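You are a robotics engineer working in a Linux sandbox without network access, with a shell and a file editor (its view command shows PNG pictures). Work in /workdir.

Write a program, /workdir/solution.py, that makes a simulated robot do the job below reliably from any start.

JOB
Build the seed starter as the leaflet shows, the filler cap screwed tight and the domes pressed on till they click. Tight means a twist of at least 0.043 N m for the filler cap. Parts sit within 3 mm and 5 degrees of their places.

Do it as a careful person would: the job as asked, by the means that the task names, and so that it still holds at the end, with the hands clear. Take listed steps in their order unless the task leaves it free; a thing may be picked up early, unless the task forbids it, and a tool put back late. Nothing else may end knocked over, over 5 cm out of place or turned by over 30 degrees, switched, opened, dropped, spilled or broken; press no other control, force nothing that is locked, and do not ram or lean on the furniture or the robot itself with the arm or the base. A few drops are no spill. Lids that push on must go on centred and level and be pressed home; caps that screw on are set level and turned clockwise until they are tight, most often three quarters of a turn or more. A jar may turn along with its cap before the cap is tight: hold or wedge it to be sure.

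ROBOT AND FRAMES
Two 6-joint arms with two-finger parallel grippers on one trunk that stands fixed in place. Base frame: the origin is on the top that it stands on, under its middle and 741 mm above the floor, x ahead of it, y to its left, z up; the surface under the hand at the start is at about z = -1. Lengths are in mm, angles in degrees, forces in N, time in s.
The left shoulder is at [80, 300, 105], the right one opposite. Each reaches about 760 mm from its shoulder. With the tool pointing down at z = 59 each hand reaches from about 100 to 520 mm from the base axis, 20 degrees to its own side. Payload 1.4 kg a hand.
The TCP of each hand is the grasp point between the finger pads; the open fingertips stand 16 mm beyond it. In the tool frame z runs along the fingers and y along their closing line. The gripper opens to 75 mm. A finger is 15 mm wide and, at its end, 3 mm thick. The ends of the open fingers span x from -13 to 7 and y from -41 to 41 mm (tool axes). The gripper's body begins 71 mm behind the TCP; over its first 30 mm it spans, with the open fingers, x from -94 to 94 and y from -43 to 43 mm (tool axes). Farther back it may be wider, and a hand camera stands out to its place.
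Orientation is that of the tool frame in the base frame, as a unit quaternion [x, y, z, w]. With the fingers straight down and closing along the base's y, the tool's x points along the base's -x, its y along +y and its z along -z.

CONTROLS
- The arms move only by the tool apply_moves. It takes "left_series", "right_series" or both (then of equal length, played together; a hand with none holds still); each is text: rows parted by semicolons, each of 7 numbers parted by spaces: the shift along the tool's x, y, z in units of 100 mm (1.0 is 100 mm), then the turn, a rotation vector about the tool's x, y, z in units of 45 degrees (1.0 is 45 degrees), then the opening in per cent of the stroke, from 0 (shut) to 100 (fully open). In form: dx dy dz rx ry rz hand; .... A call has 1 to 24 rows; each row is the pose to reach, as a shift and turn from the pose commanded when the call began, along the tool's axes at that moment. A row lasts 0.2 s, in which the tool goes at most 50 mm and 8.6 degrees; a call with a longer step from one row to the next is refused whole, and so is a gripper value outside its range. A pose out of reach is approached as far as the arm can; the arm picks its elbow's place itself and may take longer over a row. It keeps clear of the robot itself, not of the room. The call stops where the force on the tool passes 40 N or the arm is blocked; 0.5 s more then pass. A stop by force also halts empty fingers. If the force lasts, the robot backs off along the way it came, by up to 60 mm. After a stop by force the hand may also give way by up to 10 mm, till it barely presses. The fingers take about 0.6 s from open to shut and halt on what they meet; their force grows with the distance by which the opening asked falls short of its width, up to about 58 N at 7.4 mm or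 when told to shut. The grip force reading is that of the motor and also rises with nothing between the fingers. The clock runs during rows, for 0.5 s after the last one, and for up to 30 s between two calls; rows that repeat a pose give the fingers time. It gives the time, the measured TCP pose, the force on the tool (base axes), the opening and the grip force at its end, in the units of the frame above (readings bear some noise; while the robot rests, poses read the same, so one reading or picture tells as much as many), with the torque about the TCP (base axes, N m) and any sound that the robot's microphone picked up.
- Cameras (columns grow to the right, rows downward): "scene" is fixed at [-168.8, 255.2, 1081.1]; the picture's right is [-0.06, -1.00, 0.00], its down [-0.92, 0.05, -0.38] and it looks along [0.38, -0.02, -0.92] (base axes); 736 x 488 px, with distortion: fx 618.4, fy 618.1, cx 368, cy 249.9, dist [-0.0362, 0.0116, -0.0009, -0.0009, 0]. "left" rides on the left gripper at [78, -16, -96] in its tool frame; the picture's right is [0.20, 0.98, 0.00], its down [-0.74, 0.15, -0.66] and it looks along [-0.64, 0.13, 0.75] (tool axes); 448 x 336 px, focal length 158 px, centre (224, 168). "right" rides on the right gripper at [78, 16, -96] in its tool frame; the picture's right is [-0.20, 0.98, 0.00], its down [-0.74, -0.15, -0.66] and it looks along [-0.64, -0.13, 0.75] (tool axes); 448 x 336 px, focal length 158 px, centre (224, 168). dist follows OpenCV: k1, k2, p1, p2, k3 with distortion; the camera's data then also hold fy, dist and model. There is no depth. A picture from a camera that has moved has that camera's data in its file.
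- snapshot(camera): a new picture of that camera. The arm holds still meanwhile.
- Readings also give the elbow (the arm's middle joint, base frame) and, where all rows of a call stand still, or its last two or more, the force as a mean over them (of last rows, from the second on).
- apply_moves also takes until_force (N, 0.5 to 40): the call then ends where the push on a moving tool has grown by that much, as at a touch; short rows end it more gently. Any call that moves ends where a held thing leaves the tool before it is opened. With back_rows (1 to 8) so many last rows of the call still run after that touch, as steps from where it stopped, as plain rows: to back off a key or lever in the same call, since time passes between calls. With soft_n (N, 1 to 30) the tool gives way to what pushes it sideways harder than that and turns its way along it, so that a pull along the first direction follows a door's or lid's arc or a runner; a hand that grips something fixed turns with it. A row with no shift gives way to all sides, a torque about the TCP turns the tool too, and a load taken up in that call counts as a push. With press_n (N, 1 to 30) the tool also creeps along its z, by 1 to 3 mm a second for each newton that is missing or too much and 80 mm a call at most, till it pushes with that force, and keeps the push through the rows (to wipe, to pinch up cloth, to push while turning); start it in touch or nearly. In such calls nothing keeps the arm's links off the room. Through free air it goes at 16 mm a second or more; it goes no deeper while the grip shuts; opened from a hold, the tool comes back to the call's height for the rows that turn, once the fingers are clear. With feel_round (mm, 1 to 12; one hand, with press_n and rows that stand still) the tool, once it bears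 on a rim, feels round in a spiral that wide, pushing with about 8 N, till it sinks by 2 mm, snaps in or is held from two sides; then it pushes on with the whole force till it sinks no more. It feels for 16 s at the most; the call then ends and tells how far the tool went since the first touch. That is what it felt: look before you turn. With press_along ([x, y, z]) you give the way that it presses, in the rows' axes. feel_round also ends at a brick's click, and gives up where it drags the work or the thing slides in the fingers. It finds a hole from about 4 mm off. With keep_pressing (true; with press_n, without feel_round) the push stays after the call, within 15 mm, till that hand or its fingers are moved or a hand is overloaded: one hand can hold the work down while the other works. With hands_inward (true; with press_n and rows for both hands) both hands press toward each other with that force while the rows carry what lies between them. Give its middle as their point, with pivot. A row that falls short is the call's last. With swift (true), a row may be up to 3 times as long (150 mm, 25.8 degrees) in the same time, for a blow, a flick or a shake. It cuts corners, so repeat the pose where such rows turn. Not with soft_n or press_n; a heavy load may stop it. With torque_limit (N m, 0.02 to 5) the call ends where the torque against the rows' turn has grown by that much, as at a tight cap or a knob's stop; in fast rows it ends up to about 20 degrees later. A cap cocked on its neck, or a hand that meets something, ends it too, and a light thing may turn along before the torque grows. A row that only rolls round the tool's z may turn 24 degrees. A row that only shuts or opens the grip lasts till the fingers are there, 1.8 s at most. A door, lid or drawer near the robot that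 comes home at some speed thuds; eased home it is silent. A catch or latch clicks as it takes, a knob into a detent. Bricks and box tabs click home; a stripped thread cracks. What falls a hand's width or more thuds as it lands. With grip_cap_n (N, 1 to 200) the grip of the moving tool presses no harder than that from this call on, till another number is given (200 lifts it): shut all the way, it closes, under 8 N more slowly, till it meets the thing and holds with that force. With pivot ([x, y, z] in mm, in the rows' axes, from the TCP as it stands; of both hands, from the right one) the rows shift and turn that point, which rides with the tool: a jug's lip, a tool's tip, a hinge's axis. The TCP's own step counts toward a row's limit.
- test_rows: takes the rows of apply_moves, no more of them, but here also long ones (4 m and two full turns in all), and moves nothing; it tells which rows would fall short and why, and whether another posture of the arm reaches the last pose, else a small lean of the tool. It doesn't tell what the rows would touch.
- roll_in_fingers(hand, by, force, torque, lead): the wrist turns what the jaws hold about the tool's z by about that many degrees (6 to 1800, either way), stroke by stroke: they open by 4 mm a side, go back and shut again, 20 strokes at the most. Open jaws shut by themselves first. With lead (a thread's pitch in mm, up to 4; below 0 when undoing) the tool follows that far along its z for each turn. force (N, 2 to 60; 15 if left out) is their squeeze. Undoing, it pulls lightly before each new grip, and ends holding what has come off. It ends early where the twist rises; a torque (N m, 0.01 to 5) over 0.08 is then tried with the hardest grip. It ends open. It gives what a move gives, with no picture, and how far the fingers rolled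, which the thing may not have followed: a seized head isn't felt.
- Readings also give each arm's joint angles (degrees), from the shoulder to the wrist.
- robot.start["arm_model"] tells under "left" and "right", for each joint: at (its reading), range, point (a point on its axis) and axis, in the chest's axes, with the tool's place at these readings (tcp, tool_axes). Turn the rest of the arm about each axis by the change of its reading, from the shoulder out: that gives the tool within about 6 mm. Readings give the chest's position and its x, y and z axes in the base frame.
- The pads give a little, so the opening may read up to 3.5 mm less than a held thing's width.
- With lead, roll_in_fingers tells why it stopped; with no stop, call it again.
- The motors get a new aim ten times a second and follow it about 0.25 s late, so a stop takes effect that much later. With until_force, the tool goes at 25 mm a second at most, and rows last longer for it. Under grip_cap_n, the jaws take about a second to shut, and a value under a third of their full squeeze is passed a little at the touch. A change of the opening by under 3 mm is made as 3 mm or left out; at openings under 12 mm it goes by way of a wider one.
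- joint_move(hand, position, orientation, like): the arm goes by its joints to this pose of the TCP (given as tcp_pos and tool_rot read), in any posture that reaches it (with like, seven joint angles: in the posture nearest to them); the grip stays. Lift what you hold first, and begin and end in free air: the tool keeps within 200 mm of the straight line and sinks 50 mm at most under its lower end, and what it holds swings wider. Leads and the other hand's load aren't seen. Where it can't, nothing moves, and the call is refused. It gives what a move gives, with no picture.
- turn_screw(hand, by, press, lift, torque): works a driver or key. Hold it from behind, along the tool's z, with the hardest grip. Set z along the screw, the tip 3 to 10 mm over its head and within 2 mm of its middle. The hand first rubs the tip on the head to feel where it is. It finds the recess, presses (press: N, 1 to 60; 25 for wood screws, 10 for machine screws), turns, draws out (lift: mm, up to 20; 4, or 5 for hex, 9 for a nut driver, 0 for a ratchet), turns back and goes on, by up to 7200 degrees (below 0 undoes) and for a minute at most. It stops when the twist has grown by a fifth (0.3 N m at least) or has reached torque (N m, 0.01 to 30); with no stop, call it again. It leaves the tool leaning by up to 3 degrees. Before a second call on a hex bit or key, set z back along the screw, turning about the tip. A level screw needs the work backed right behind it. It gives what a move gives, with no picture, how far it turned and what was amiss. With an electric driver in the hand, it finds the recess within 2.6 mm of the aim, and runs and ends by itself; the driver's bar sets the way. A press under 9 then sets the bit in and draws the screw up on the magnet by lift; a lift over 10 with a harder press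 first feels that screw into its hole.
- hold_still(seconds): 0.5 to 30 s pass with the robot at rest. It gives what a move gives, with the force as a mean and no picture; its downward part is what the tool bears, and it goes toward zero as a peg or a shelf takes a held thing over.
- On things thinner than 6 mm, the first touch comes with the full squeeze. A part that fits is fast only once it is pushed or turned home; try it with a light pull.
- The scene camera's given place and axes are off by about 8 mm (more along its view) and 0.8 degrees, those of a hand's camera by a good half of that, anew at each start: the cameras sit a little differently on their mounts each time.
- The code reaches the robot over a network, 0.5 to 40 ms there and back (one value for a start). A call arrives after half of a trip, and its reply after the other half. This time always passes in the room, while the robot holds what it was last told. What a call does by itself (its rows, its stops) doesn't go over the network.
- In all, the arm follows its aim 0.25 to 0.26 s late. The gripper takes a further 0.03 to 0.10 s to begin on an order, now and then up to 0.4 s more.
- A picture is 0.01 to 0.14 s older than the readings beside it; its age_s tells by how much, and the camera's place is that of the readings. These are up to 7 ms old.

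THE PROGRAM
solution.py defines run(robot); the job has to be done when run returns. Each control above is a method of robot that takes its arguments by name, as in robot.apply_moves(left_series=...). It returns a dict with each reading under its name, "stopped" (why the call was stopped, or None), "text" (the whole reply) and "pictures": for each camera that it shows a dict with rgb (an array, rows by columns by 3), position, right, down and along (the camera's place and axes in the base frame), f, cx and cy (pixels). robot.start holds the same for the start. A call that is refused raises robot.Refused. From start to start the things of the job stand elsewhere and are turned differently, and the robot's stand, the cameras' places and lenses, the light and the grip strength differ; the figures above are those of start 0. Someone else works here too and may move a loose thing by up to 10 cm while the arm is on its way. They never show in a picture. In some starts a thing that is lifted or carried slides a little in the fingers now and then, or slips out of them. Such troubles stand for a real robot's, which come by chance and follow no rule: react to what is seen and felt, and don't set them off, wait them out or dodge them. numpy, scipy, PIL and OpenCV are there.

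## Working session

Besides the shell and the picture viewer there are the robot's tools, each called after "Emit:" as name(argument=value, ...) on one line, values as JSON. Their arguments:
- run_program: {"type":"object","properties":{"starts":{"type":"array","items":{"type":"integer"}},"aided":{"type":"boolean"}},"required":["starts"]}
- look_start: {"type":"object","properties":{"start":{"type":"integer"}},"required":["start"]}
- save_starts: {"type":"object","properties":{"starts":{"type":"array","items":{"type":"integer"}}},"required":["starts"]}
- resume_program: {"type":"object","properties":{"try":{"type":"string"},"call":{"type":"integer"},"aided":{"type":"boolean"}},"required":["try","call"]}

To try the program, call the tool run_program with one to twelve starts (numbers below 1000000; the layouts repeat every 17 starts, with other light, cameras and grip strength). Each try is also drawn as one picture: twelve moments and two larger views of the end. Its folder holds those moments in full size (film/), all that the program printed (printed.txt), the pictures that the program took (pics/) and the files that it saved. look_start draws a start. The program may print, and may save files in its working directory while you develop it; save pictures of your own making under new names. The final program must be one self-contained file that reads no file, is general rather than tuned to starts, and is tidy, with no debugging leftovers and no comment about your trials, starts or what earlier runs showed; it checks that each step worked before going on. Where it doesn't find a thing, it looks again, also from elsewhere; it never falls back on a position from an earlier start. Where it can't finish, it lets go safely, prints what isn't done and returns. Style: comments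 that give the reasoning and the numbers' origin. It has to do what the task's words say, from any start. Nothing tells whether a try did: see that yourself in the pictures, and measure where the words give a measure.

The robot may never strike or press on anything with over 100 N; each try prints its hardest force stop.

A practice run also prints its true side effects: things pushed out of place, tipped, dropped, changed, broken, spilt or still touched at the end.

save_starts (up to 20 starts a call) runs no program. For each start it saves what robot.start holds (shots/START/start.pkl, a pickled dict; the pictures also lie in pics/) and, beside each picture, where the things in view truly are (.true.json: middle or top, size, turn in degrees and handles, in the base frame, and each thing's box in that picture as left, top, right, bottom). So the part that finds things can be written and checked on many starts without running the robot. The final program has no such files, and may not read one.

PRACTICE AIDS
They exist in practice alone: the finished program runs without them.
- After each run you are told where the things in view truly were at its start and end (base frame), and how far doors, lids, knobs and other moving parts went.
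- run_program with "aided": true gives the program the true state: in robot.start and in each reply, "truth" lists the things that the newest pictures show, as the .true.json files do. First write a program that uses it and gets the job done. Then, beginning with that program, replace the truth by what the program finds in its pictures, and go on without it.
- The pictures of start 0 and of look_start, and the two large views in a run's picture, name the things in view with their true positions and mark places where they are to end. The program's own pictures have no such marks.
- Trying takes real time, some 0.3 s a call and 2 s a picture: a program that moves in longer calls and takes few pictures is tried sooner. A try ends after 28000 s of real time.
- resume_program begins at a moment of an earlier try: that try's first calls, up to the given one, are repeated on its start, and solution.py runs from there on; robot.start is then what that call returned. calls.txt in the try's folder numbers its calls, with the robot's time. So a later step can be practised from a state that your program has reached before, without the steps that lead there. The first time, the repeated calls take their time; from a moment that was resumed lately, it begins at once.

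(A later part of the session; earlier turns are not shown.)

```bash
cd /workdir && cat src/g_job.py
```

```text
# ---------------------------------------------------------------- the job

HOVER = 7.0  # mm over a mouth while aiming: corrections with a run-up dip by up to 5 mm
PROBE = 5.0  # mm by which a part is first let into its mouth; if it lands on the rim, that is under 10 N
# For each kind: how far over its seat it enters the mouth, how far in it is
# let go or pressed on, the lift that frees it from the board, and the play (mm
# and degrees of turn) within which it is aimed.
Fit = namedtuple("Fit", "depth lowered lift play twist")
FITS = {
    "pump": Fit(7.9, 7.9, 25, 0.6, 1.0),
    "deck": Fit(7.8, 7.8, 25, 0.5, 0.25),
    "cap": Fit(12.7, 8.3, 25, 0.5, 5),
    "basket": Fit(40.4, 40.4, 52, 2.0, 5),
    "pellet": Fit(51.4, 41, 30, 1.5, 5),
    "dome": Fit(6.3, 2.7, 25, 0.5, 5),
    "mast": Fit(43.1, 43.1, 50, 1.2, 1.2),
    "lamp": Fit(24, 24, 30, 1.2, 1.2),
}
# Where a part is tried next if it has landed on the rim, in mm along the line
# of sight, along which the camera judges worst, and across it.
RETRIES = [(0, 0), (0, 0), (0.8, 0), (-0.8, 0), (0, 0.6), (0, -0.6), (1.7, 0), (-1.7, 0)]
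# Views that between them show the whole board: the hand's spot on it, heading and tilt.
VIEWS = [((0, -100, 140), 70, 0), ((130, -90, 125), 10, 20), ((190, -90, 110), -70, 0),
         ((40, -90, 120), -90, 0), ((-130, -110, 115), -30, 15), ((-200, -110, 105), 50, 0)]
# Rise of the wrist's torque (N m) that shows a tight cap: the 0.043 asked for,
# and more than the 0.04 by which the joints' friction wavers.
TIGHT = 0.1
TRIES = 4  # at each step


class Builder(Handler):
    """Goes through the leaflet's steps."""

    def survey(self):
        world = self.world
        self.arm.retake(self.arm.solve(pose((380, 292, 135), DOWN)))
        self.follow([self.reach(pose((250, 340, 160), DOWN))])
        world.put(world.board, None, pose((345, 375, 0), rz(-90)), spread((25, 50, 0.01), (0.01, 0.01, 5)))
        world.look(first=True)
        for view in VIEWS:
            self.travel(world.where(world.board) @ hand_pose(*view), 30)
            world.look()

    def look(self):
        """Look at the work. The lamp head, held by its sleeve, hides all but scraps of it, which would mislead."""
        blind = bool(self.held) and self.held.kind == "lamp" and self.arm.gap < 33
        return self.world.look(self.world.parts["tank"], hand_only=blind)

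    def nose(self):
        """The point of the held part that goes in first, in tool axes."""
        return carry(self.held.place, LAMP_SLEEVE * self.world.scale * (self.held.kind == "lamp"))

    def height_over(self, goal):
        """How far the held part's nose is above where it would be at a tool pose."""
        return (carry(self.world.tool(), self.nose()) - carry(goal, self.nose()))[2]

    def insert(self, part, parent, seat):
        """Lower the held part into its mouth, trying again where it lands on the rim."""
        world, fit = self.world, FITS[part.kind]

        def at(height):
            return raised(world.where(parent) @ seat, fit.depth * world.scale + height) @ inv(part.place)

        self.travel(at(22))
        if part.kind != "lamp":
            self.look_at(world.parts["tank"])
        for along, across in RETRIES:
            sight = world.tool()[:3, 1]
            aside = pose(along * np.cross(sight, Z) + across * sight)
            if part.kind in ("mast", "lamp"):
                self.hook(lambda: aside @ aside @ at(0))
            else:
                self.probe(lambda: aside @ at(0), fit)
            self.look()
            note('probe', self.height_over(at(0)), self.arm.force)  # dev
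            if self.height_over(at(0)) < 2.3 - min(PROBE, fit.lowered):
                break
            self.dip(-HOVER, self.nose())
        else:
            raise Trouble(f"the {part.name} does not go in")
        down = -fit.lowered * world.scale
        if fit.lowered > 15:
            self.glide(at(down - 1), step=4, free=False)
        if self.height_over(at(down)) > -1:
            self.dip(self.height_over(at(down)) + 3, self.nose())
        note('lowered', self.height_over(at(down)), self.arm.force)  # dev
        if part.kind in ("mast", "lamp") or self.height_over(at(down)) > 1.5:
            self.push(-6 * Z, self.nose())
            note('pushed', self.height_over(at(down)), self.arm.force)  # dev
        if not -6 < self.height_over(at(down)) < 3:
            raise Trouble(f"the {part.name} does not come to rest at its depth")

    def probe(self, goal, fit):
        self.glide(raised(goal(), HOVER))
        for _ in range(2 if fit.play < 1 else 1):
            self.look()
            self.settle(goal(), self.nose(), fit.play, 2.5, (1.5, 1.5, fit.twist), short=HOVER)
        self.dip(self.height_over(goal()) + PROBE, self.nose())

    def hook(self, goal):
        world = self.world
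        axes = world.where(world.parts["tank"])[:3, :3]
        side = 1 if self.held.kind == "lamp" else -1
        corner = side * np.array([10.3, 6.3, 0]) * world.scale

        def leaning(shift, share=1):
            pivot = pose(carry(goal(), self.nose()) + axes @ corner, axes)
            return pivot @ pose(shift, turn(np.radians([-12, 8, 0]) * share * side)) @ inv(pivot) @ goal()

        def tell(what):  # dev
            c = carry(inv(goal()), carry(goal(), self.nose()) + axes @ corner)  # dev
            note(what, axes.T @ (carry(world.tool(), c) - carry(goal(), c)), axes.T @ d6(offset(world.tool(), goal()))[3:], self.arm.force)  # dev

        self.probe(lambda: leaning((4, 3.5, -2)), FITS[self.held.kind])
        tell('touch')  # dev
        self.push(axes @ (-1, -1, -1.5), self.nose(), axes @ (-7, -7, 0), rows=8)
        tell('slid')  # dev
        self.glide(leaning((-1, -1, -10), 0.5), step=3, free=False)
        tell('half')  # dev
        self.glide(leaning((0, 0, -12), 0), step=3, free=False)
        tell('upright')  # dev

    def press(self, part):
        """Push a dome down, harder and harder, till it clicks."""
        for force in (10, 15, 20, 25, 30, 35):
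            if "snap" in self.arm.sounds:
                return
            self.push(-force * Z, self.nose())
            note('press', force, self.arm.force)  # dev
        if "snap" not in self.arm.sounds:
            raise Trouble(f"the {part.name} has not clicked")

    def swing(self, cap, hold, degrees, sink=0, **options):
        """Turn the hand about the cap's axis, clockwise from above. hold is the tool's pose on the cap, but for that turn."""
        axis, q, path = self.world.where(cap), self.world.joints(), []
        now = yaw_of(inv(axis) @ self.world.tool() @ inv(hold))
        for t in np.linspace(0, 1, 2 + int(abs(degrees) / 6))[1:]:
            q = self.reach(axis @ pose(-t * sink * Z, rz(now - t * degrees)) @ hold, q)
            path.append(q)
        self.follow(path, free=False, **options)
        return axis @ pose(R=rz(now - degrees)) @ hold

    def screw(self, cap, seat):
        """Turn the cap stroke by stroke until it is down on its seat and holds against the fingers."""
        world = self.world
        squeeze, ((width, *_),) = GRIPS["cap"]
        hold, twists = hand_pose(16 * Z) @ pose(2 * X), []
        if self.held:
            own_hold = inv(cap.place)
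            world.put(cap, world.parts["deck"], raised(seat, 4.4), spread((0.3, 0.3, 1), 0.1))
            self.swing(cap, own_hold, self.arm.q[5] + 90, 2)
            self.relax()
            self.open_by(12)
        else:
            height = (world.where(cap) - world.where(world.parts["deck"]) @ seat)[2, 3]
            world.put(cap, world.parts["deck"], raised(seat, height), spread((0.3, 0.3, 1), 0.1))
            self.arm.opening = width + 12
            self.travel(backed(world.where(cap) @ hold))
            self.look()
            self.glide(world.where(cap) @ hold)
        for _ in range(10):
            self.swing(cap, hold, self.arm.q[5] - 70)
            self.look()
            self.settle(self.swing(cap, hold, 4), across=1.0, height=2, degrees=(1.5, 1.5, 5), tries=5)
            self.shut_on(width * world.scale, squeeze)
            stiff = False
            while self.arm.q[5] > -60 and not stiff:
                self.swing(cap, hold, 35, 1)
                twists.append(self.arm.moment[2])
                stiff = twists[-1] - min(np.median(twists), 0.09) > TIGHT
                note('turn', self.arm.q[5], (inv(world.tool()) @ world.where(cap))[:3, 3], self.arm.force, self.arm.moment * 100, self.arm.gap)  # dev
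            self.relax()
            self.open_by(12)
            world.loosen(cap, spread((0.01, 0.01, 1.5), 0.01))
            self.look_at(cap)
            note('cap', cap.place[:3, 3] / world.scale, stiff)  # dev
            if stiff and cap.place[2, 3] < seat[2, 3] + 1:
                self.glide(backed(world.tool()), free=False)
                return
        raise Trouble("the cap does not get tight")

    def turn_round(self, part, goal):
        """Set a part down on a free spot of the board, turned so that it can be taken the way its goal needs."""
        world, best = self.world, (-np.inf,)
        points = part.points * world.scale
        for x in range(-250, 0, 40):
            for y in range(-130, 30, 35):
                for angle in (-15, 10, 35):
                    place = pose(np.array((x, y, 0)) * world.scale, rz(angle))
                    spot = world.where(world.board) @ place
                    if self.clearance([raised(spot, 15)], points, [part])[0] > 14:
                        onward = self.best_grip(part, spot, goal)[0]
                        if onward > best[0]:
                            merit, grip = self.best_grip(part, world.where(part), spot)
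                            best = max(best, (min(merit + 5, onward), grip, place), key=lambda option: option[0])
        if best[0] == -np.inf:
            raise Trouble(f"there is no way to take the {part.name}")
        _, grip, place = best
        note('turn round', best[0], place[:2, 3], yaw_of(place), grip.tool[:3, 3])  # dev
        self.take(part, grip, 25)
        self.travel(raised(world.where(world.board) @ place, 15) @ inv(part.place))
        self.look()
        self.glide(raised(world.where(world.board) @ place, -3) @ inv(part.place), step=4, free=False)
        T = inv(world.where(world.board)) @ world.where(part)
        self.let_go(world.board, pose(T[:3, 3] * (1, 1, 0), rz(yaw_of(T))))

    def fetch(self, part, goal):
        """Have a part in the hand in such a way that it can be brought to the goal. Returns the goal's handiest turn."""
        world = self.world
        if not self.held:
            if self.best_grip(part, world.where(part), goal)[1] is None:
                self.turn_round(part, goal)
            merit, grip = self.best_grip(part, world.where(part), goal)
            if grip is None:
                raise Trouble(f"there is no way to take the {part.name}")
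            note('grip', merit, self.solve(world.where(part) @ grip.tool))  # dev
            self.take(part, grip, FITS[part.kind].lift)
            note('in hand', d6(offset(inv(part.place), grip.tool)), self.arm.gap)  # dev
        return self.best_turn(part, goal, Grip(inv(part.place), self.arm.gap), {})[1]

    def fit(self, name, parent, spot):
        """One try at a step of the leaflet, from whatever state the last try has left."""
        world = self.world
        part, parent = world.parts[name], world.parts[parent]
        fit, seat = FITS[part.kind], pose(np.array(spot) * world.scale)
        for thing in world.parts.values():
            if thing.lost:
                self.find(thing)
            if thing.lost and thing in [part] + parent.chain():
                raise Trouble(f"the {thing.name} is nowhere to be seen")
        if not (part.kind == "cap" and not self.held and norm(offset(world.where(part), world.spot(parent, spot))[:3]) < 7):
            goal = raised(world.spot(parent, spot), (fit.depth - fit.lowered) * world.scale + 2)
            turned = seat @ inv(goal) @ self.fetch(part, goal)
            self.arm.sounds = ""
            self.insert(part, parent, turned)
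        if part.kind == "cap":
            self.screw(part, seat)
        else:
            if part.kind == "dome":
                self.press(part)
            self.let_go(parent, turned)
        world.look(world.parts["tank"], part)
        say(name, part.seen, part.edge_match, float(part.colour_match), part.place[:3, 3] - seat[:3, 3], int(tilt_of(part.place)))  # dev

    def back_off(self, trouble):
        """After a trouble, get the hand into free air."""
        world, part = self.world, self.held
        if part and isinstance(trouble, Slipped):
            world.put(part, world.board, inv(world.where(world.board)) @ world.where(part), NUDGE)
            part.lost = True
        if self.held:
            self.glide(raised(world.tool(), FITS[part.kind].depth + 10), free=False)
        else:
            self.open_by(10)
            self.glide(backed(world.tool()), free=False)

    def do(self, step):
        """Try a step until it is done; the last try's trouble is passed on."""
        for tries_left in range(TRIES - 1, -1, -1):
            try:
                return self.fit(*step)
            except Trouble as trouble:
                say(f"{step[0]}: {trouble}")
                self.back_off(trouble)
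                if not tries_left:
                    raise

    def withdraw(self):
        self.travel(self.world.stand() @ self.arm.tool(np.r_[self.world.joints()[0], TUCKED, 0]))


def run(robot):
    builder = Builder(robot)
    builder.survey()
    for step in STEPS:
        builder.do(step)
    builder.withdraw()
```

```bash
cd /workdir && cat src/c_arm.py src/e_move.py src/f_hand.py
```

```text
# ---------------------------------------------------------------- the arm

class Trouble(Exception):
    """A step did not go as planned; the caller looks again and tries anew."""


class Slipped(Trouble):
    """The held part has left the fingers."""


class CutShort(Trouble):
    """The robot has stopped a move."""


JOINTS = [0, 1, 3, 4, 5, 6]  # the third of the seven readings is a fixed joint
STIFFNESS = np.radians([80, 80, 80, 10, 10, 10])  # N m per degree, from pressing on the table
ROW_MM, ROW_DEGREES = 48.0, 8.3  # just under what one row may do


class Arm:
    """The left arm as its motors see it: kinematics, aims, readings and friction.

    A joint is a soft spring with dry friction. It stays put until its aim is
    a degree or so ahead and then trails it by about that much. This lag is
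    learnt on the way and added to the aims.
    """

    def __init__(self, robot):
        self.robot = robot
        model = robot.start["arm_model"]["left"]
        chest = np.array(robot.start["chest position"])
        self.zero = np.array(model["at"])[JOINTS]
        self.limits = np.array(model["range"])[JOINTS]
        self.points = np.array(model["point"])[JOINTS] + chest
        self.axes = unit(np.array(model["axis"])[JOINTS])
        self.home = pose(model["tcp"] + chest, Rotation.from_matrix(np.array(model["tool_axes"]).T).as_matrix())
        self.lags = np.zeros((6, 2))  # per joint: bias, and friction beyond the usual
        self.lag_doubt = np.tile(np.diag([0.2, 0.3]) ** 2, (6, 1, 1))
        self.opening = STROKE
        self.least_gap = -np.inf  # while something is held: under this the fingers have lost it
        self.sounds = ""
        self.read(robot.start)
        self.aim = self.q.copy()
        self.aim_known = False

    def frames(self, q):
        """The tool's pose, and a point and the axis of each joint."""
        R, t = np.eye(3), np.zeros(3)
        points, axes = np.empty((6, 3)), np.empty((6, 3))
        for i, angle in enumerate(np.radians(q - self.zero)):
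            points[i], axes[i] = R @ self.points[i] + t, R @ self.axes[i]
            R = R @ turn(self.axes[i] * angle)
            t = points[i] - R @ self.points[i]
        return pose(t, R) @ self.home, points, axes

    def tool(self, q):
        return self.frames(q)[0]

    def jacobian(self, q, point=(0, 0, 0)):
        """Shift and turn of a point of the tool for one degree of each joint."""
        T, points, axes = self.frames(q)
        return np.radians(np.vstack([np.cross(axes, carry(T, point) - points).T, axes.T]))

    def solve(self, T, seed=None):
        """Joint angles for a tool pose, elbow up; None if there are none."""
        if seed is None:
            bearing = np.degrees(np.arctan2(*(T[:2, 3] - self.points[0, :2])[::-1]))
            heading = np.degrees(np.arctan2(-T[0, 1], T[1, 1]))
            seed = [-bearing, 10, 100, 55, 90, wrap(heading - bearing)]
        q = np.array(seed, float)
        weights = np.array([1, 1, 1, 200, 200, 200.0])
        for _ in range(40):
            miss = offset(T, self.tool(q)) * weights
            if norm(miss) < 0.005:
                return q
            J = self.jacobian(q) * weights[:, None]
            step = np.linalg.solve(J.T @ J + 1e-3 * np.eye(6), J.T @ miss)
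            q += step * min(1, 25 / np.abs(step).max())
        return None

    def room(self, q):
        """Degrees to the nearest joint limit."""
        return -np.inf if q is None else min((q - self.limits[:, 0]).min(), (self.limits[:, 1] - q).min())

    def gravity(self, q):
        """Torque of the arm's weight on each joint, from rough link masses."""
        T, P, axes = self.frames(q)
        masses = np.array([0, 1.4, 1.0, 0.45, 0.4, 0.8])
        centres = np.array([P[0], (P[1] + P[2]) / 2, (P[2] + P[3]) / 2, (P[3] + P[4]) / 2, P[5],
                            carry(T, (-30, -2, -100))])
        moments = np.cumsum((masses[:, None] * centres)[::-1], 0)[::-1] - np.cumsum(masses[::-1])[::-1, None] * P
        return 9.81e-3 * (np.cross(moments, -Z) * axes).sum(1)

    def lag(self, q, way):
        """How far the aims must lead for the joints to slide the given ways (-1 to 1)."""
        usual = np.array([0.5, 0.3 + 0.14 * abs(self.gravity(q)[1]), 1.15, 1.3, 1.2, 0.9])
        return self.lags[:, 0] + way * (usual + self.lags[:, 1])

    def learn_lag(self, before, way):
        """Kalman update of the lags from a free move whose joints last slid the given ways."""
        surprise = self.aim - self.q - self.lag(self.q, way)
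        self.lag_doubt += np.diag([0.03, 0.02]) ** 2 * (1 + np.abs(self.q - before).max() / 3)
        for j in np.flatnonzero((way != 0) & (np.abs(surprise) < 0.9)):
            h = np.array([1, way[j]])
            gain = self.lag_doubt[j] @ h / (h @ self.lag_doubt[j] @ h + 0.18 ** 2)
            self.lags[j] += gain * surprise[j]
            self.lag_doubt[j] -= np.outer(gain, h @ self.lag_doubt[j])

    def read(self, reply):
        angles = np.array(reply["left_joint angles"])[JOINTS]
        T = pose(reply["left_tcp_pos"], Rotation.from_quat(reply["left_tool_rot"]).as_matrix())
        # Angles and pose are rounded separately, so together they tell a little more.
        weights = np.array([0.2, 0.2, 0.2, 40, 40, 40])
        J = self.jacobian(angles) * weights[:, None]
        self.q = angles + np.linalg.solve(J.T @ J + np.eye(6), J.T @ (offset(T, self.tool(angles)) * weights))
        self.gap = reply["left_finger_gap"]
        self.force = np.array(reply["left_force"])
        self.moment = np.array(reply["left_moment"])
        self.reply = reply
        self.sounds += str(reply.get("heard") or "")

    def retake(self, q):
        """Rows count from the commanded pose, which a stop changes. Only joint_move sets it outright."""
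        T = self.tool(q)
        try:
            self.read(self.robot.joint_move(hand="left", position=T[:3, 3].tolist(), like=np.insert(q, 2, 0).tolist(),
                                            orientation=Rotation.from_matrix(T[:3, :3]).as_quat().tolist()))
        except self.robot.Refused:
            self.aim = self.q.copy()
            return
        self.aim = q.copy()
        self.aim_known = not self.reply["stopped"]

    def series(self, aims):
        back = inv(self.tool(self.aim))
        rows = [(*(T[:3, 3] / 100), *(np.degrees(rotvec(T)) / 45), 100 * self.opening / STROKE)
                for T in (back @ self.tool(q) for q in aims)]
        return "; ".join(" ".join(f"{v:.6f}" for v in row) for row in rows)

    def send(self, aims, **options):
        """Run through the aims, one a row, with more rows put in where a step is too long."""
        rows = [self.aim]
        for q in np.clip(aims, self.limits[:, 0] + 0.3, self.limits[:, 1] - 0.3):
            last = rows[-1]
            d = offset(self.tool(q), self.tool(last))
            n = int(max(norm(d[:3]) / ROW_MM, np.degrees(norm(d[3:])) / ROW_DEGREES)) + 1
            rows += [last + (q - last) * (i + 1) / n for i in range(n)]
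        for first in range(1, len(rows), 24):
            some = rows[first:first + 24]
            reply = self.robot.apply_moves(left_series=self.series(some), **options)
            self.read(reply)
            self.aim = some[-1]
            why = reply["stopped"] or next((key for key in reply if "out of reach" in key), None)
            if why:
                self.aim, self.aim_known = self.q.copy(), False
            if self.gap < self.least_gap or "left the tool" in str(why):
                raise Slipped("it has slipped from the fingers")
            if why:
                raise CutShort(f"the move was cut short: {why}")


# ---------------------------------------------------------------- moving about

DOWN = np.diag([-1.0, 1, -1])
SHOULDER = np.eye(6)[1]
TUCKED = (-15, 105, 70, 90)  # the four middle joints with the hand drawn in and raised
# From small steps of each joint in free air: the least that it moves once it
# slips, and the scatter of where it then stops (degrees).
LEAST_STEP = np.array([0.3, 0.35, 0.7, 0.2, 0.2, 0.3])
SCATTER = np.array([0.12, 0.2, 0.25, 0.12, 0.08, 0.15])


def hand_pose(point, heading=0, tilt=0):
    """A tool pose in a part's axes. At heading 0 the fingers close along x and the
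    camera is in front; tilt swings the fingertips from straight down toward the back."""
    return pose(point, rz(90 + heading) @ ry(-tilt) @ DOWN)


def eased(n):
    """n fractions of a way, setting off and arriving gently."""
    return (1 - np.cos(np.pi * np.arange(1, n + 1) / n)) / 2


class Mover:
    """Moves the hand in the world's axes. Joint angles here are the true ones, not the readings."""

    def __init__(self, robot):
        self.arm = Arm(robot)
        self.world = World(self.arm)

    @property
    def held(self):
        return next((part for part in self.world.parts.values() if part.parent == HAND), None)

    def solve(self, T, seed=None):
        return self.arm.solve(inv(self.world.stand()) @ T, seed)

    def room(self, q):
        return -np.inf if q is None else self.arm.room(q - self.world.joint_error(q, 0))

    def reach(self, T, seed=None, strict=True):
        """Joint angles for a pose. High up the wrist cannot point straight down, so it may lean outward there."""
        side = unit(np.cross(T[:3, 3] - self.arm.points[0], Z))
        lean = 0
        while lean < 20 and (q := self.solve(nudged(T, np.r_[0, 0, 0, side * np.radians(lean)]), seed)) is not None:
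            if self.room(q) > 1.8:
                return q
            lean += max(0.2, 0.6 * (2 - self.room(q)))
        if strict:
            raise Trouble("the pose is out of reach")
        return None

    def extent(self):
        """Points all over the hand and what it holds, in tool axes."""
        points = hand_points(self.arm.gap)
        if self.held:
            points = np.vstack([points, carry(self.held.place, self.held.points * self.world.scale)])
        return points

    def clearance(self, tools, points, ignore=()):
        """For each tool pose, how far its points are from everything that stands about."""
        world = self.world
        P = np.concatenate([carry(T, points) for T in tools])
        on_board = carry(inv(world.where(world.board)), P)
        # The leaflet leans back behind the board. The robot's camera pole has a wide foot.
        leaflet = np.maximum(0.89 * (112 * world.scale + 0.51 * on_board[:, 2] - on_board[:, 1]), on_board[:, 2] - 280)
        pole = norm(P[:, :2])
        d = np.min([leaflet, P[:, 2] + 9 * world.scale, pole - 30, np.maximum(pole - 70, P[:, 2] - 110)], 0)
        for part, T in world.standing(ignore).items():
            local = carry(inv(T), P) / world.scale
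            near = ((local > part.box[0] - 45) & (local < part.box[1] + 45)).all(1)
            for solid in part.solids if near.any() else ():
                d[near] = np.minimum(d[near], solid.distance(local[near]) * world.scale)
        return np.minimum(d.reshape(len(tools), -1).min(1), 40)

    def aim_for(self, q, way):
        lead = self.arm.lag(q, way)
        return q - self.world.joint_error(q, lead) + lead

    def follow(self, path, free=True, rest=2, **options):
        """Go through joint angles, one a row. A joint that need not move keeps its aim, and so stays stuck."""
        arm = self.arm
        if not arm.aim_known:
            arm.retake(arm.q)
        before, at, aim, aims = arm.q, self.world.joints(), arm.aim, []
        run = np.zeros(6)  # how far each joint has gone since it last turned back
        for q in path:
            step = np.where(np.abs(q - at) > 0.02, q - at, 0)
            run, at = np.where(step * run < 0, 0, run) + step, at + step
            aim = np.where(step != 0, self.aim_for(at, np.sign(run)), aim)
            aims.append(aim)
        arm.send(aims + [aim] * rest, **options)
        if free:
            arm.learn_lag(before, np.sign(run) * (np.abs(run) > 1.3 * LEAST_STEP))

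    def glide(self, goal, step=6.0, free=True):
        """Move the tool in a straight line, by about step mm a row."""
        start, q = self.world.tool(), self.world.joints()
        d = offset(goal, start)
        path = []
        for t in eased(3 + int(max(norm(d[:3]), 200 * norm(d[3:])) / step)):
            q = self.reach(nudged(start, t * d), q)
            path.append(q)
        self.follow(path, free)

    def route(self, q0, q1, margin):
        """The straight way in the joints, with the shoulder raised wherever something is near. None if that fails."""
        stand, points = self.world.stand(), self.extent()

        def clear(angles):
            # Height counts as well, since something may have been put in the way unseen.
            tools = [stand @ self.arm.tool(q) for q in angles]
            return np.c_[self.clearance(tools, points), [carry(T, points)[:, 2].min() / 3 for T in tools]]

        n = 3 + int(np.abs((q1 - q0) / [2.5, 2.5, 2.5, 4, 4, 6]).max())
        line = np.linspace(q0, q1, n)
        have = clear(line)
        ramp = 4 * np.arange(n)[:, None]
        need = np.minimum(margin, np.minimum(have[0] + ramp, have[-1] + ramp[::-1]))
        lift = np.zeros(n)
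        while (low := (have < need).any(1)).any():
            lift[low] += 2
            if lift.max() > 50:
                return None
            have[low] = clear(line[low] - np.outer(lift[low], SHOULDER))
        # One smooth arch over all the humps.
        for _ in range(n * n):
            lift[1:-1] = np.maximum(lift[1:-1], (lift[:-2] + lift[2:]) / 2)
        path = np.vstack([q0, line - np.outer(np.r_[lift[1], lift[1:-1], lift[-2]], SHOULDER), q1])
        return path if (clear(path[1:-1]) > need - 5).all() and min(map(self.room, path)) > 0 else None

    def travel(self, goal, margin=22):
        """Take the hand to a pose in free air, round whatever is in the way."""
        q0, q1 = self.world.joints(), self.reach(goal)
        path = self.route(q0, q1, margin)
        if path is None:
            # Drawn in and raised, the hand passes in front of the tallest things.
            stops = [q0, *(np.r_[q[0], TUCKED, q[5]] for q in (q0, q1)), q1]
            legs = [self.route(a, b, margin) for a, b in zip(stops, stops[1:])]
            if any(leg is None for leg in legs):
                raise Trouble("there is no free way")
            path = np.vstack(legs)
        far = np.r_[0, np.cumsum(norm(np.diff(path, axis=0) / [5, 5, 5, 6, 6, 6]) + 1e-6)]
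        at = eased(3 + int(far[-1] * 1.1)) * far[-1]
        self.follow(np.array([np.interp(at, far, angles) for angles in path.T]).T)

    def settle(self, goal, point=(0, 0, 0), across=1.0, height=1.5, degrees=1.5, tries=8, short=0):
        """Bring a point of the tool to where it is at the goal, using as few joints as will do:
        each one that moves adds its scatter. Returns whether it got within the tolerances.
        With short, it stops so much higher, on the arc along which a dip reaches the goal."""
        scaled = np.diag(1 / np.r_[across, across, height, np.radians(degrees) * np.ones(3)])
        if short:
            arc = self.arm.jacobian(self.world.joints(), point)[:, 1]
            scaled[:2, 2] = -arc[:2] / arc[2] / across
            goal = nudged(goal @ pose(point), short * arc / arc[2]) @ inv(pose(point))
        for left in range(tries, -1, -1):
            miss = scaled @ offset(goal @ pose(point), self.world.tool() @ pose(point))
            if np.abs(miss).max() < 1 or not left:
                return np.abs(miss).max() < 1
            q = self.world.joints()
            J = scaled @ self.arm.jacobian(q, point)
            options = []
            for chosen in np.indices([2] * 6).reshape(6, -1).T[1:]:
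                step = np.linalg.lstsq(J * chosen, miss, rcond=None)[0] * chosen
                remains = (miss - J @ step) ** 2 + (J * J) @ (chosen * SCATTER ** 2)
                options.append(((remains ** 2).sum(), step))
            step = min(options, key=lambda option: option[0])[1]
            # A step too small to break a joint loose is taken with a run-up.
            run_up = np.sign(step) * 1.7 * LEAST_STEP * (np.abs(step) < 1.3 * LEAST_STEP)
            self.follow([q - run_up] * (3 if run_up.any() else 0) + [q + step])
            if np.abs(q + step - self.world.joints()).max() > 1.3:
                return False  # something is in the way

    def steps_for(self, shift, point, joints):
        """Steps of some joints that shift a point of the tool along as many world axes ({axis: mm}).
        The other joints stay stuck, so they add no scatter."""
        step = np.zeros(6)
        J = self.arm.jacobian(self.world.joints(), point)
        step[joints] = np.linalg.solve(J[np.ix_(list(shift), joints)], list(shift.values()))
        return step

    def dip(self, mm, point):
        """Lower a point of the tool by the shoulder alone."""
        q, step = self.world.joints(), self.steps_for({2: -mm}, point, [1])
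        self.follow([q + t * step for t in eased(5)], free=False)

    def push(self, force, point=(0, 0, 0), slide=(0, 0, 0), rows=4):
        """Lean on what the tool touches with a force (N, world axes) through a point of the tool, sliding
        by so many mm. Each joint's spring is wound up by its share, so the hand is not driven elsewhere."""
        q, step = self.world.joints(), self.steps_for(dict(enumerate(slide)), point, [0, 1, 3])
        wound = np.degrees(self.arm.jacobian(q, point)[:3].T) @ force / 1000 / STIFFNESS
        lead = wound + self.arm.lag(q, np.where(step != 0, np.sign(step), np.clip(wound / 0.5, -1, 1)))
        aim = q + step - self.world.joint_error(q, lead) + lead
        self.arm.send([self.arm.aim + t * (aim - self.arm.aim) for t in [*eased(rows), 1]])

    def relax(self):
        self.push(np.zeros(3), rows=2)

    def fingers(self, opening, **options):
        self.arm.opening = np.clip(opening, 0, STROKE)
        self.arm.send([self.arm.aim] * 3, **options)
# ---------------------------------------------------------------- taking and setting

ANY_WAY = range(-180, 180, 15)
FINGERTIP = 16.3  # mm beyond the TCP
STANDOFF = 40.0  # the hand comes and goes along its fingers, over this distance

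# How each kind of part is held: the squeeze (N), and the ways to take it, best
# first, as (width, spot for the fingertips, headings, tilts). Tall parts need
# a tilt, as the wrist cannot point straight down so high up. The deck is held
# by the web between two holes.
GRIPS = {
    "pump": (25, [(12.8, (0, 0, 38), ANY_WAY, (0, 10, 20))]),
    "deck": (45, [(24, (x, 0, 7), (0, 180), (0, 8, -8, 16)) for x in (5, -57)] + [(26, (NECK_X, 0, 15), ANY_WAY, (0, 10))]),
    "cap": (12, [(35, (0, 0, 3), ANY_WAY, (0,))]),
    "basket": (12, [(50, (0, 0, 42), ANY_WAY, (0, 10, 20))]),
    "pellet": (5, [(28.3, (0, 0, 44), ANY_WAY, (10, 20, 0, 30))]),
    "dome": (16, [(49, (0, 0, 5), ANY_WAY, (0, 10, 20))]),
    "mast": (50, [(20, (0, 0, 130), (0, 180), (28, 34))]),
    "lamp": (50, [(29, LAMP_SLEEVE + 4 * Z, (0,), (38,))] + [(38.6, (x, -29.6, 3), (-90, 90), (0, 12)) for x in (-32, 32)]),
}
Grip = namedtuple("Grip", "tool width")  # the tool's pose in the part's axes, and the part's width there


def backed(T, mm=STANDOFF):
    return T @ pose(-mm * Z)


class Handler(Mover):
    """Chooses grips, takes parts and sets them down."""

    def spares_foot(self, T):
        """The camera's middle has to stay 95 mm from the axis of the arm's foot; this is what is left over."""
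        return norm(carry(T, MOUNT[:3, 3])[:2] - self.arm.points[0, :2]) - 95

    def comfort(self, T, opening, part, rise=15):
        """How well the hand can work on a part in this pose and up to rise mm above it: -inf if not at all."""
        points = hand_points(opening)
        clear = self.clearance([T, raised(T, 8), backed(T)], points, self.world.family(part))
        foot = min(self.spares_foot(T), self.spares_foot(backed(T)))
        if clear.min() < 0.5 or foot < 0 or (q := self.solve(T)) is None:
            return -np.inf
        room = min(self.room(q), self.room(self.solve(raised(T, rise), q)))
        if self.room(q) < 2 or room < -3 or self.reach(backed(T), q, strict=False) is None:
            return -np.inf
        return min(clear[1:].min(), 9) + 0.5 * min(room, 12) + 0.3 * min(foot, 20) - 0.02 * abs(q[5])

    def best_turn(self, part, seat, grip, known):
        """Of the turns that leave a part looking the same in its seat, the handiest: its comfort and the seat so turned."""
        options = []
        for angle in range(0, 360, SYMMETRY[part.kind] or 15):
            turned = seat @ pose(R=rz(angle))
            key = tuple((turned @ grip.tool).round(2).ravel())
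            if key not in known:
                known[key] = self.comfort(turned @ grip.tool, grip.width + 8, part, 5)
            options.append((known[key], turned))
        return max(options, key=lambda option: option[0])

    def best_grip(self, part, source, seat):
        """The grip that best takes a part from the source to the seat, after its merit."""
        best, known = (-np.inf, None), {}
        for i, (width, spot, headings, tilts) in enumerate(GRIPS[part.kind][1]):
            for k, tilt in enumerate(tilts):
                for heading in headings:
                    grip = Grip(hand_pose(np.array(spot) * self.world.scale + FINGERTIP * Z, heading, tilt),
                                width * self.world.scale)
                    merit = self.comfort(source @ grip.tool, grip.width + 14, part) - 3 * i - k
                    if merit > -np.inf:
                        merit += self.best_turn(part, seat, grip, known)[0]
                    if merit > best[0]:
                        best = merit, grip
        return best

    def views_of(self, point):
        """Hand poses that show a spot from different sides, in the part of the picture that the fingers leave free."""
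        bearing = np.degrees(np.arctan2(*(point - self.arm.points[0])[1::-1]))
        views, points = [], self.extent()
        for heading, tilt in ((0, 0), (60, 0), (-60, 0), (0, 22), (100, 0), (-100, 0)):
            for distance in (120, 170, 220):
                T = backed(hand_pose(point, bearing - 90 + heading, tilt), distance)
                if self.spares_foot(T) > 0 and self.reach(T, strict=False) is not None and self.clearance([T], points)[0] > 20:
                    views.append(T)
                    break
        return views

    def find(self, part):
        """Look for a part where it was last, then round about, until two views agree on where it is."""
        world = self.world
        likely = [Sighting(part.parent, part.place, False)]
        likely += [Sighting(world.board, pose(np.array(spot[:3]) * world.scale, rz(spot[3])), True)
                   for _, kind, _, spot in PACKING if kind == part.kind]
        likely += [Sighting(world.parts[parent], pose(np.array(seat) * world.scale), False) for name, parent, seat in STEPS
                   if world.parts[name].kind == part.kind]
        last = world.spot(part, part.box.mean(0))[:3, 3] * (1, 1, 0)
        spots = [last + way for way in (0, -130 * X, 140 * Y, -140 * Y, 110 * X)]
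        spots += [world.spot(world.board, (x, -70, 0))[:3, 3] for x in (-220, 0, 220)]
        part.lost = True
        if not self.held:
            self.arm.opening = STROKE
        for spot in spots:
            spot[2] = world.floor(spot + 120 * Z, world.standing())[0]
            views, sighted = self.views_of(spot)[:2], []
            while views:
                self.travel(views.pop(0))
                world.look()
                sighting = world.seek(part, likely)
                if sighting is None:
                    continue
                middle = carry(world.where(sighting.parent) @ sighting.place, part.box.mean(0) * world.scale)
                note('sighted', sighting.parent.name, sighting.place[:3, 3], int(tilt_of(sighting.place)), int(yaw_of(sighting.place)), sighting.flat)  # dev
                if any(norm(middle - earlier) < 6 for earlier in sighted):
                    slack = spread((2, 2, 0.1), (0.1, 0.1, 2)) if sighting.flat else spread(2, 3)
                    world.put(part, sighting.parent, sighting.place, slack)
                    world.absorb()
                    return
                sighted.append(middle)
                if len(sighted) < 4:
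                    elsewhere = [T for T in self.views_of(middle)
                                 if norm(carry(T, MOUNT[:3, 3]) - world.view.camera[:3, 3]) > 40]
                    views = elsewhere[:1] + views

    def look_at(self, part):
        """Take a look, and make sure that a part is where it was."""
        world = self.world
        world.look(part)
        note('at', part.name, part.shown, part.edge_match, float(part.colour_match))  # dev
        moved = not part.seen
        if part.seen and part.edge_match < 0.7 and part.kind in ("tank", "deck", "lamp"):
            # Slid along itself, a long part still fits most of its old edges.
            rival = world.seek(part, [Sighting(part.parent, part.place, True)])
            moved = rival and norm(offset(world.where(rival.parent) @ rival.place, world.where(part))[:3]) > 10
        if moved:
            part.lost = True
            raise Trouble(f"the {part.name} is not where it was")

    def shut_on(self, width, squeeze):
        self.fingers(0, grip_cap_n=squeeze)
        # The pads give by up to 3.5 mm.
        if not -4 < self.arm.gap - width < 2.5:
            raise Trouble(f"the fingers have closed to {self.arm.gap:.0f} mm, not {width:.0f} mm")
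        self.arm.least_gap = self.arm.gap - 3.5

    def open_by(self, mm):
        self.arm.least_gap = -np.inf
        self.fingers(self.arm.gap + mm)

    def take(self, part, grip, rise):
        """Grip a part, lift it by rise mm and make sure that it is in the hand."""
        world = self.world
        self.arm.opening = grip.width + 14
        self.travel(backed(world.where(part) @ grip.tool))
        self.look_at(part)
        self.glide(backed(world.where(part) @ grip.tool, 20))
        self.look_at(part)
        self.settle(backed(world.where(part) @ grip.tool, 20), across=2, height=3, degrees=2, tries=2)
        self.glide(world.where(part) @ grip.tool, free=False)
        self.settle(world.where(part) @ grip.tool, across=1.2, height=1.5, tries=3)
        place = inv(world.tool()) @ world.where(part)
        self.shut_on(grip.width, GRIPS[part.kind][0])
        # The closing fingers centre the part between them.
        place[1, 3] -= carry(place, grip.tool[:3, 3])[1]
        world.put(part, HAND, place, spread((1.2, 0.3, 0.5), (0.3, 0.4, 1.5), -place[:3, 3]))
        self.glide(raised(world.tool(), rise), free=False)
        world.look()

    def let_go(self, parent, place):
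        """Leave the held part at a place on its new parent, and draw the hand back."""
        self.relax()
        self.world.put(self.held, parent, place, spread((0.6, 0.6, 0.2), (0.1, 0.1, 0.3)))
        self.open_by(9)
        self.glide(backed(self.world.tool()), free=False)
```

```bash
cd /workdir && sed -n 1,330p src/d_see.py
```

```text
# ---------------------------------------------------------------- pictures

COLOUR_BINS = (48, 48, 10)


def colour_bins(rgb):
    """Histogram cell of each colour: two hue axes and a coarse brightness, as the exposure varies."""
    r, g, b = np.moveaxis(np.asarray(rgb, np.float32), -1, 0)
    total = r + g + b + 24
    cell = [((r - g) / total + 0.35) / 0.02, ((b - (r + g) / 2) / total + 0.5) / 0.022, np.log2(total / 24) / 0.5]
    return np.ravel_multi_index([c.astype(int) for c in cell], COLOUR_BINS, mode="clip")


class View:
    """One hand camera picture, ready for finding edges and colours in it."""

    def __init__(self, picture):
        self.rgb = np.ascontiguousarray(picture["rgb"], np.uint8)
        self.f = picture["f"]
        self.centre = np.array([picture["cx"], picture["cy"]]) - 0.5
        self.size = np.array(self.rgb.shape[1::-1])
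        # Hue counts for more than brightness, so that shadows make weaker edges than parts do.
        ycc = cv2.cvtColor(self.rgb.astype(np.float32), cv2.COLOR_RGB2YCrCb) * np.float32([1, 1.5, 1.5])
        self.image = cv2.GaussianBlur(ycc, (0, 0), 0.6)
        self.colours = colour_bins(cv2.GaussianBlur(self.rgb, (0, 0), 0.8))
        self.camera = self.hidden = self._edge_maps = None
        self._likeness = {}

    def likeness(self, palette):
        if palette not in self._likeness:
            self._likeness[palette] = palette.likeness(self.colours)
        return self._likeness[palette]

    def project(self, points):
        """Pixels and depths of world points."""
        Q = (points - self.camera[:3, 3]) @ self.camera[:3, :3]
        return Q[..., :2] / np.maximum(Q[..., 2:], 1e-3) * self.f + self.centre, Q[..., 2]

    def rays(self, pixels):
        return np.c_[(pixels - self.centre) / self.f, np.ones(len(pixels))] @ self.camera[:3, :3].T

    def index(self, pixels):
        cell = np.clip(pixels + 0.5, 0, self.size - 1).astype(int)
        return cell[..., 1], cell[..., 0]

    def shows(self, points):
        pixels, depth = self.project(points)
        return (depth > 15) & ~self.hidden[self.index(pixels)]

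    def across(self, edges):
        """For edge points: the pixel, the direction across the edge (outward on a
        silhouette), the pixels moved that way per mm of each axis, and a weight."""
        pixels, depth = self.project(edges[:, 0])
        along = (self.project(edges[:, 0] + 0.1 * edges[:, 1])[0] - pixels) * 10
        normal = unit(np.c_[along[:, 1], -along[:, 0]])
        slope = np.c_[normal * self.f, -(normal * (pixels - self.centre)).sum(1)] / depth[:, None]
        slope = slope @ self.camera[:3, :3].T
        side = np.where((slope * edges[:, 2]).sum(1) < 0, -1, 1)[:, None]
        return pixels, normal * side, slope * side, np.minimum(norm(along) * SPACING / 3, 1)

    def steps(self, pixels, normal, reach):
        """Where the picture changes across each edge point: offsets in pixels and strengths of 0 to 1."""
        s = np.arange(-reach - 1, reach + 1.1, 0.5)
        profile = 0
        for k in (-1, 0, 1):
            at = (pixels + k * normal[:, ::-1] * (-1, 1))[:, None] + s[:, None] * normal[:, None]
            profile = profile + cv2.remap(self.image, at.astype(np.float32), None, cv2.INTER_CUBIC,
                                          borderMode=cv2.BORDER_REPLICATE) / 3
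        change = norm(profile[:, 2:] - profile[:, :-2])
        a, b, c = change[:, :-2], change[:, 1:-1], change[:, 2:]
        peak = (b > a) & (b >= c)
        offsets = s[2:-2] + 0.25 * (a - c) / np.minimum(a - 2 * b + c, -1e-6) * peak
        # A step counts less if it is as faint as the grain, or the halo of a stronger one beside it.
        return offsets, peak * b * b / (b * b + 16) * b / (maximum_filter1d(b, 11, axis=1) + 1e-6)

    def edge_maps(self):
        """Edge strength for eight directions, sharp and blurred, less its mean in the surroundings."""
        if self._edge_maps is None:
            gx, gy = cv2.Sobel(self.image, cv2.CV_32F, 1, 0) / 8, cv2.Sobel(self.image, cv2.CV_32F, 0, 1) / 8
            slopes = [norm(gx * np.cos(a) + gy * np.sin(a)).astype(np.float32) for a in np.arange(8) * np.pi / 8]
            strong = [np.maximum(slopes[k] - 1.5 * slopes[(k + 4) % 8], 0) for k in range(8)]
            strong = [g / (g + 5) for g in strong]
            self._edge_maps = np.array([[gain * (cv2.GaussianBlur(g, (0, 0), blur) - 0.7 * cv2.GaussianBlur(g, (0, 0), 5))
                                         for g in strong] for blur, gain in ((0.7, 1.5), (2, 2.5))])
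        return self._edge_maps


def nearest_step(offsets, strengths, expected, width):
    """The step that best agrees with the expected offset, and how well."""
    merit = strengths * np.exp(-0.5 * ((offsets - expected[:, None]) / np.reshape(width, (-1, 1))) ** 2)
    best = np.arange(len(merit)), merit.argmax(1)
    return offsets[best], merit[best]


class Palette:
    """A part's colours under this start's light, learnt from the pictures."""

    def __init__(self, rough):
        self.polished = rough is None  # then it takes on the colours around it, which tell nothing
        guess = np.zeros(COLOUR_BINS)
        guess.flat[colour_bins(rough or (0, 0, 0))] = 30
        self.guess = gaussian_filter(guess, (2.2, 2.5, 1.3))
        self.own = np.zeros(COLOUR_BINS)
        self.other = np.zeros(COLOUR_BINS)

    @staticmethod
    def count(cells):
        return np.bincount(cells.ravel(), minlength=np.prod(COLOUR_BINS)).reshape(COLOUR_BINS).astype(float)

    def likeness(self, colours):
        """For each pixel, from 0 to 1, how much likelier its colour is on the part than off it."""
        if self.polished:
            return np.full(colours.shape, 0.5, np.float32)
        own = self.guess + gaussian_filter(self.own, (0.7, 0.7, 0.8))
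        other = gaussian_filter(self.other + self.count(colours[::6, ::6]), (0.7, 0.7, 0.8))
        own, other = own / own.sum(), other / other.sum()
        return (own / (own + 2 * other + 1e-5)).astype(np.float32).ravel()[colours]


# ---------------------------------------------------------------- what is where

def spread(shift, twist, pivot=(0, 0, 0), axes=np.eye(3)):
    """Covariance of a pose that may be off by shift (mm) and by twist (degrees) about the pivot."""
    lever = np.eye(6)
    lever[:3, 3:] = np.cross(np.eye(3), pivot)
    root = lever @ np.kron(np.eye(2), axes) * np.r_[shift * np.ones(3), np.radians(twist) * np.ones(3)]
    return root @ root.T


class Part:
    """A rigid thing, placed in the axes of what carries it: another part, the hand or (None) the room."""

    def __init__(self, name, kind, palette, parent, place, slot):
        self.name, self.kind, self.palette = name, kind, palette
        self.solids = SHAPES[kind]
        self.box = np.array([np.min([s.box[0] for s in self.solids], 0), np.max([s.box[1] for s in self.solids], 0)])
        points = np.vstack([s.edges[:, 0] for s in self.solids])
        self.points = points[np.unique((points // 9).astype(int), axis=0, return_index=True)[1]]
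        self.parent, self.place = parent, place
        self.slot = slice(slot, slot + 6)
        self.lost = False
        # From the last picture: how many of its edge points should show, and
        # the shares of them and of its area that look right.
        self.shown = self.edge_match = self.colour_match = 0.0

    @property
    def seen(self):
        return self.shown >= 10 and self.edge_match > 0.45 and self.colour_match > 0.35

    def chain(self):
        """The part and those that carry it."""
        return [self] + (self.parent.chain() if isinstance(self.parent, Part) else [])

    @property
    def in_hand(self):
        return self.chain()[-1].parent == HAND


HAND = "hand"
Sighting = namedtuple("Sighting", "parent place flat")  # flat: it rests on a level surface
SHAPE_DOUBT = 0.8  # mm; so a small part's seeming size tells next to nothing of its distance
NUDGE = spread((5, 5, 0.01), (0.01, 0.01, 2))  # what a careless touch does to a standing thing
# Places in the estimate: the camera on its mount; five rows of joint errors
# (zero, flex under the motor's torque, play, sag under the arm's weight, and a
# rest that fades as the arm moves on); the stand's height and lean; the scale.
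CAMERA, JOINT_ERRORS, STAND, SCALE = slice(0, 6), slice(6, 36), slice(36, 42), 42
FADING = slice(30, 36)


class World:
    """One Kalman estimate of the arm's errors and of every part's pose.

    The world's z = 0 is the board's top. Each picture is matched with the
    edges that the shapes should show in it, the fingers' included, so the
    camera, the fingers and the parts all come out in the same axes.
    """

    def __init__(self, arm):
        self.arm = arm
        self.random = np.random.default_rng(0)
        self.board = Part("board", "board", Palette((130, 90, 55)), None, pose(), SCALE + 1)
        self.parts = {"board": self.board}
        palettes = {}
        for name, kind, colour, spot in PACKING:
            self.parts[name] = Part(name, kind, palettes.setdefault(colour, Palette(colour)), self.board,
                                    pose(np.array(spot[:3]) * USUAL_SCALE, rz(spot[3])), SCALE + 1 + 6 * len(self.parts))
        big = np.array([1, 1, 1, 0, 0, 0.0])
        wrist = 1 - big
        self.errors = np.r_[np.zeros(12), -0.04 * big - 0.5 * wrist, -0.12, 0, 0, -0.04 * np.ones(3), np.zeros(18), USUAL_SCALE]
        sigma = np.r_[4, 4, 4, np.radians([0.6] * 3), 0.01, 1.5, 1.5, 2.5, 2.5, 4, 0.03 * big + 0.25 * wrist,
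                      0.07, 0.01, 0.01, 0.07 * np.ones(3), 0.03 * big + 0.3 * wrist, 0.07 * big + 0.12 * wrist,
                      0.01, 0.01, 8, np.radians([0.6, 0.6, 0.001]), 0.04]
        self.errors[STAND][2] = -6  # the board is 9 mm thick and the table a little below the base
        self.fading = sigma[FADING] ** 2
        self.doubt = np.diag(np.r_[sigma ** 2, np.ones(6 * len(self.parts))])
        self.moved = np.zeros(len(self.doubt))  # tentative changes, not yet weighed against the doubt
        for part in self.parts.values():
            self.put(part, part.parent, part.place, spread((1, 1, 0.1), (0.1, 0.1, 0.7)))
        self.last_q = arm.q.copy()
        self.view = None

    @property
    def scale(self):
        return self.errors[SCALE]

    def error_terms(self, q, lead):
        """What the five rows of joint errors are multiplied by, with the aims leading by lead."""
        weight = self.arm.gravity(q)
        motor = STIFFNESS * lead - weight
        return np.array([np.ones(6), motor, np.tanh(motor / [0.3, 0.3, 0.3, 0.1, 0.1, 0.1]), weight, np.ones(6)])

    def joint_error(self, q, lead):
        return (self.errors[JOINT_ERRORS].reshape(5, 6) * self.error_terms(q, lead)).sum(0)

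    def joints(self):
        """The true joint angles."""
        return self.arm.q + self.joint_error(self.arm.q, self.arm.aim - self.arm.q)

    def stand(self):
        foot = pose(self.arm.points[0])
        return nudged(foot, self.errors[STAND]) @ inv(foot)

    def tool(self):
        return self.stand() @ self.arm.tool(self.joints())

    def where(self, part):
        if part is None:
            return pose()
        return self.tool() if part == HAND else self.where(part.parent) @ part.place

    def spot(self, part, point):
        """The pose of a point of a part's shape."""
        return self.where(part) @ pose(np.array(point) * self.scale)

    def put(self, part, parent, place, doubt):
        """Take a part to be at this place of a (new) parent, forgetting what was known of it."""
        part.parent, part.place, part.lost = parent, place, False
        self.doubt[part.slot] = self.doubt[:, part.slot] = self.moved[part.slot] = 0
        self.doubt[part.slot, part.slot] = doubt

    def loosen(self, part, doubt):
        self.doubt[part.slot, part.slot] += doubt

    def shift(self, d):
        grown = 1 + d[SCALE] / self.scale
        self.errors += d[:SCALE + 1]
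        self.moved += d
        for part in self.parts.values():
            if isinstance(part.parent, Part):
                part.place = pose(part.place[:3, 3] * grown, part.place[:3, :3])
            part.place = nudged(part.place, d[part.slot])

    def layout(self):
        """The pose of each part whose place is known."""
        poses = {None: pose(), HAND: self.tool()}
        for part in sorted(self.parts.values(), key=lambda p: len(p.chain())):
            if not part.lost and part.parent in poses:
                poses[part] = poses[part.parent] @ part.place
        return {part: T for part, T in poses.items() if isinstance(part, Part)}

    def standing(self, without=()):
        return {part: T for part, T in self.layout().items() if not part.in_hand and part not in without}

    # ---- what a picture should show

    def aim_view(self):
        """Set the picture's camera pose, and mask the gripper and the picture's rim."""
        view, tool = self.view, self.tool()
        view.camera = tool @ nudged(MOUNT, self.errors[CAMERA])
        mask = np.ones(view.size[::-1], np.uint8)
        mask[2:-2, 2:-2] = 0
        for hull in finger_hulls(self.arm.gap) + [lattice((-90, -48, -150), (10, 48, -65), 200)]:
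            cv2.fillConvexPoly(mask, cv2.convexHull(view.project(carry(tool, hull))[0].round().astype(np.int32)), 1)
        view.hidden = cv2.dilate(mask, np.ones((5, 5), np.uint8)) > 0

    def hits(self, rays, layout, eye=None):
        """For each part, how far along each ray from the eye (or the camera) it is met."""
        eye = self.view.camera[:3, 3] if eye is None else eye
        found = np.full((max(len(layout), 1), len(rays)), np.inf)
        for k, (part, T) in enumerate(layout.items()):
            e, d = carry(inv(T), eye) / self.scale, rays @ T[:3, :3] / self.scale
            middle, reach = part.box.mean(0) - e, norm(part.box[1] - part.box[0]) / 2
            near = norm(np.cross(unit(d), middle)) < reach
            if near.any():
                found[k, near] = np.min([s.first_hit(e, d[near]) for s in part.solids], 0)
        return found

    def outline(self, part, T):
        eye = carry(inv(T), self.view.camera[:3, 3]) / self.scale
        edges = np.concatenate([s.outline(eye) for s in part.solids])
        if part.kind == "dome":  # smooth: only its silhouette makes an edge
            edges = edges[norm(edges[:, 2]) > 0]
        edges = edges @ T[:3, :3].T
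        edges[:, 0] = edges[:, 0] * self.scale + T[:3, 3]
        return edges

    def finger_edges(self):
        tool = self.tool()
        edges = finger_outline(self.arm.gap) @ tool[:3, :3].T
        edges[:, 0] += tool[:3, 3]
        return edges

    def unhidden(self, points, layout):
        rays = points - self.view.camera[:3, 3]
        return (1 - self.hits(rays, layout).min(0)) * norm(rays) < 0.7

    def expected_edges(self, layout):
        """All edge points that should show, and the number of the part that each is on."""
        edges = [self.outline(part, T) for part, T in layout.items()]
        owner = np.repeat(np.arange(len(edges)), [len(e) for e in edges])
        edges = np.concatenate(edges)
        keep = np.flatnonzero(self.view.shows(edges[:, 0]))
        keep = keep[self.unhidden(edges[keep, 0], layout)]
        fingers = self.finger_edges()
        fingers = fingers[self.unhidden(fingers[:, 0], layout)]
        return np.vstack([edges[keep], fingers]), np.r_[owner[keep], np.full(len(fingers), len(layout))]

    def leverage(self, part):
        """How a part (or the hand) seems to shift and turn before the camera with each number of the estimate."""
        origin = self.where(part)[:3, 3]

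        def about(point, R=np.eye(3)):
            return np.block([[R, np.cross(R.T, origin - point).T], [0 * R, R]])

        tool, stand = self.tool(), self.stand()
        H = np.zeros((6, len(self.doubt)))
        H[:, CAMERA] = -about(self.view.camera[:3, 3], tool[:3, :3])
        if part == HAND:
            return H
        if not part.in_hand:
```

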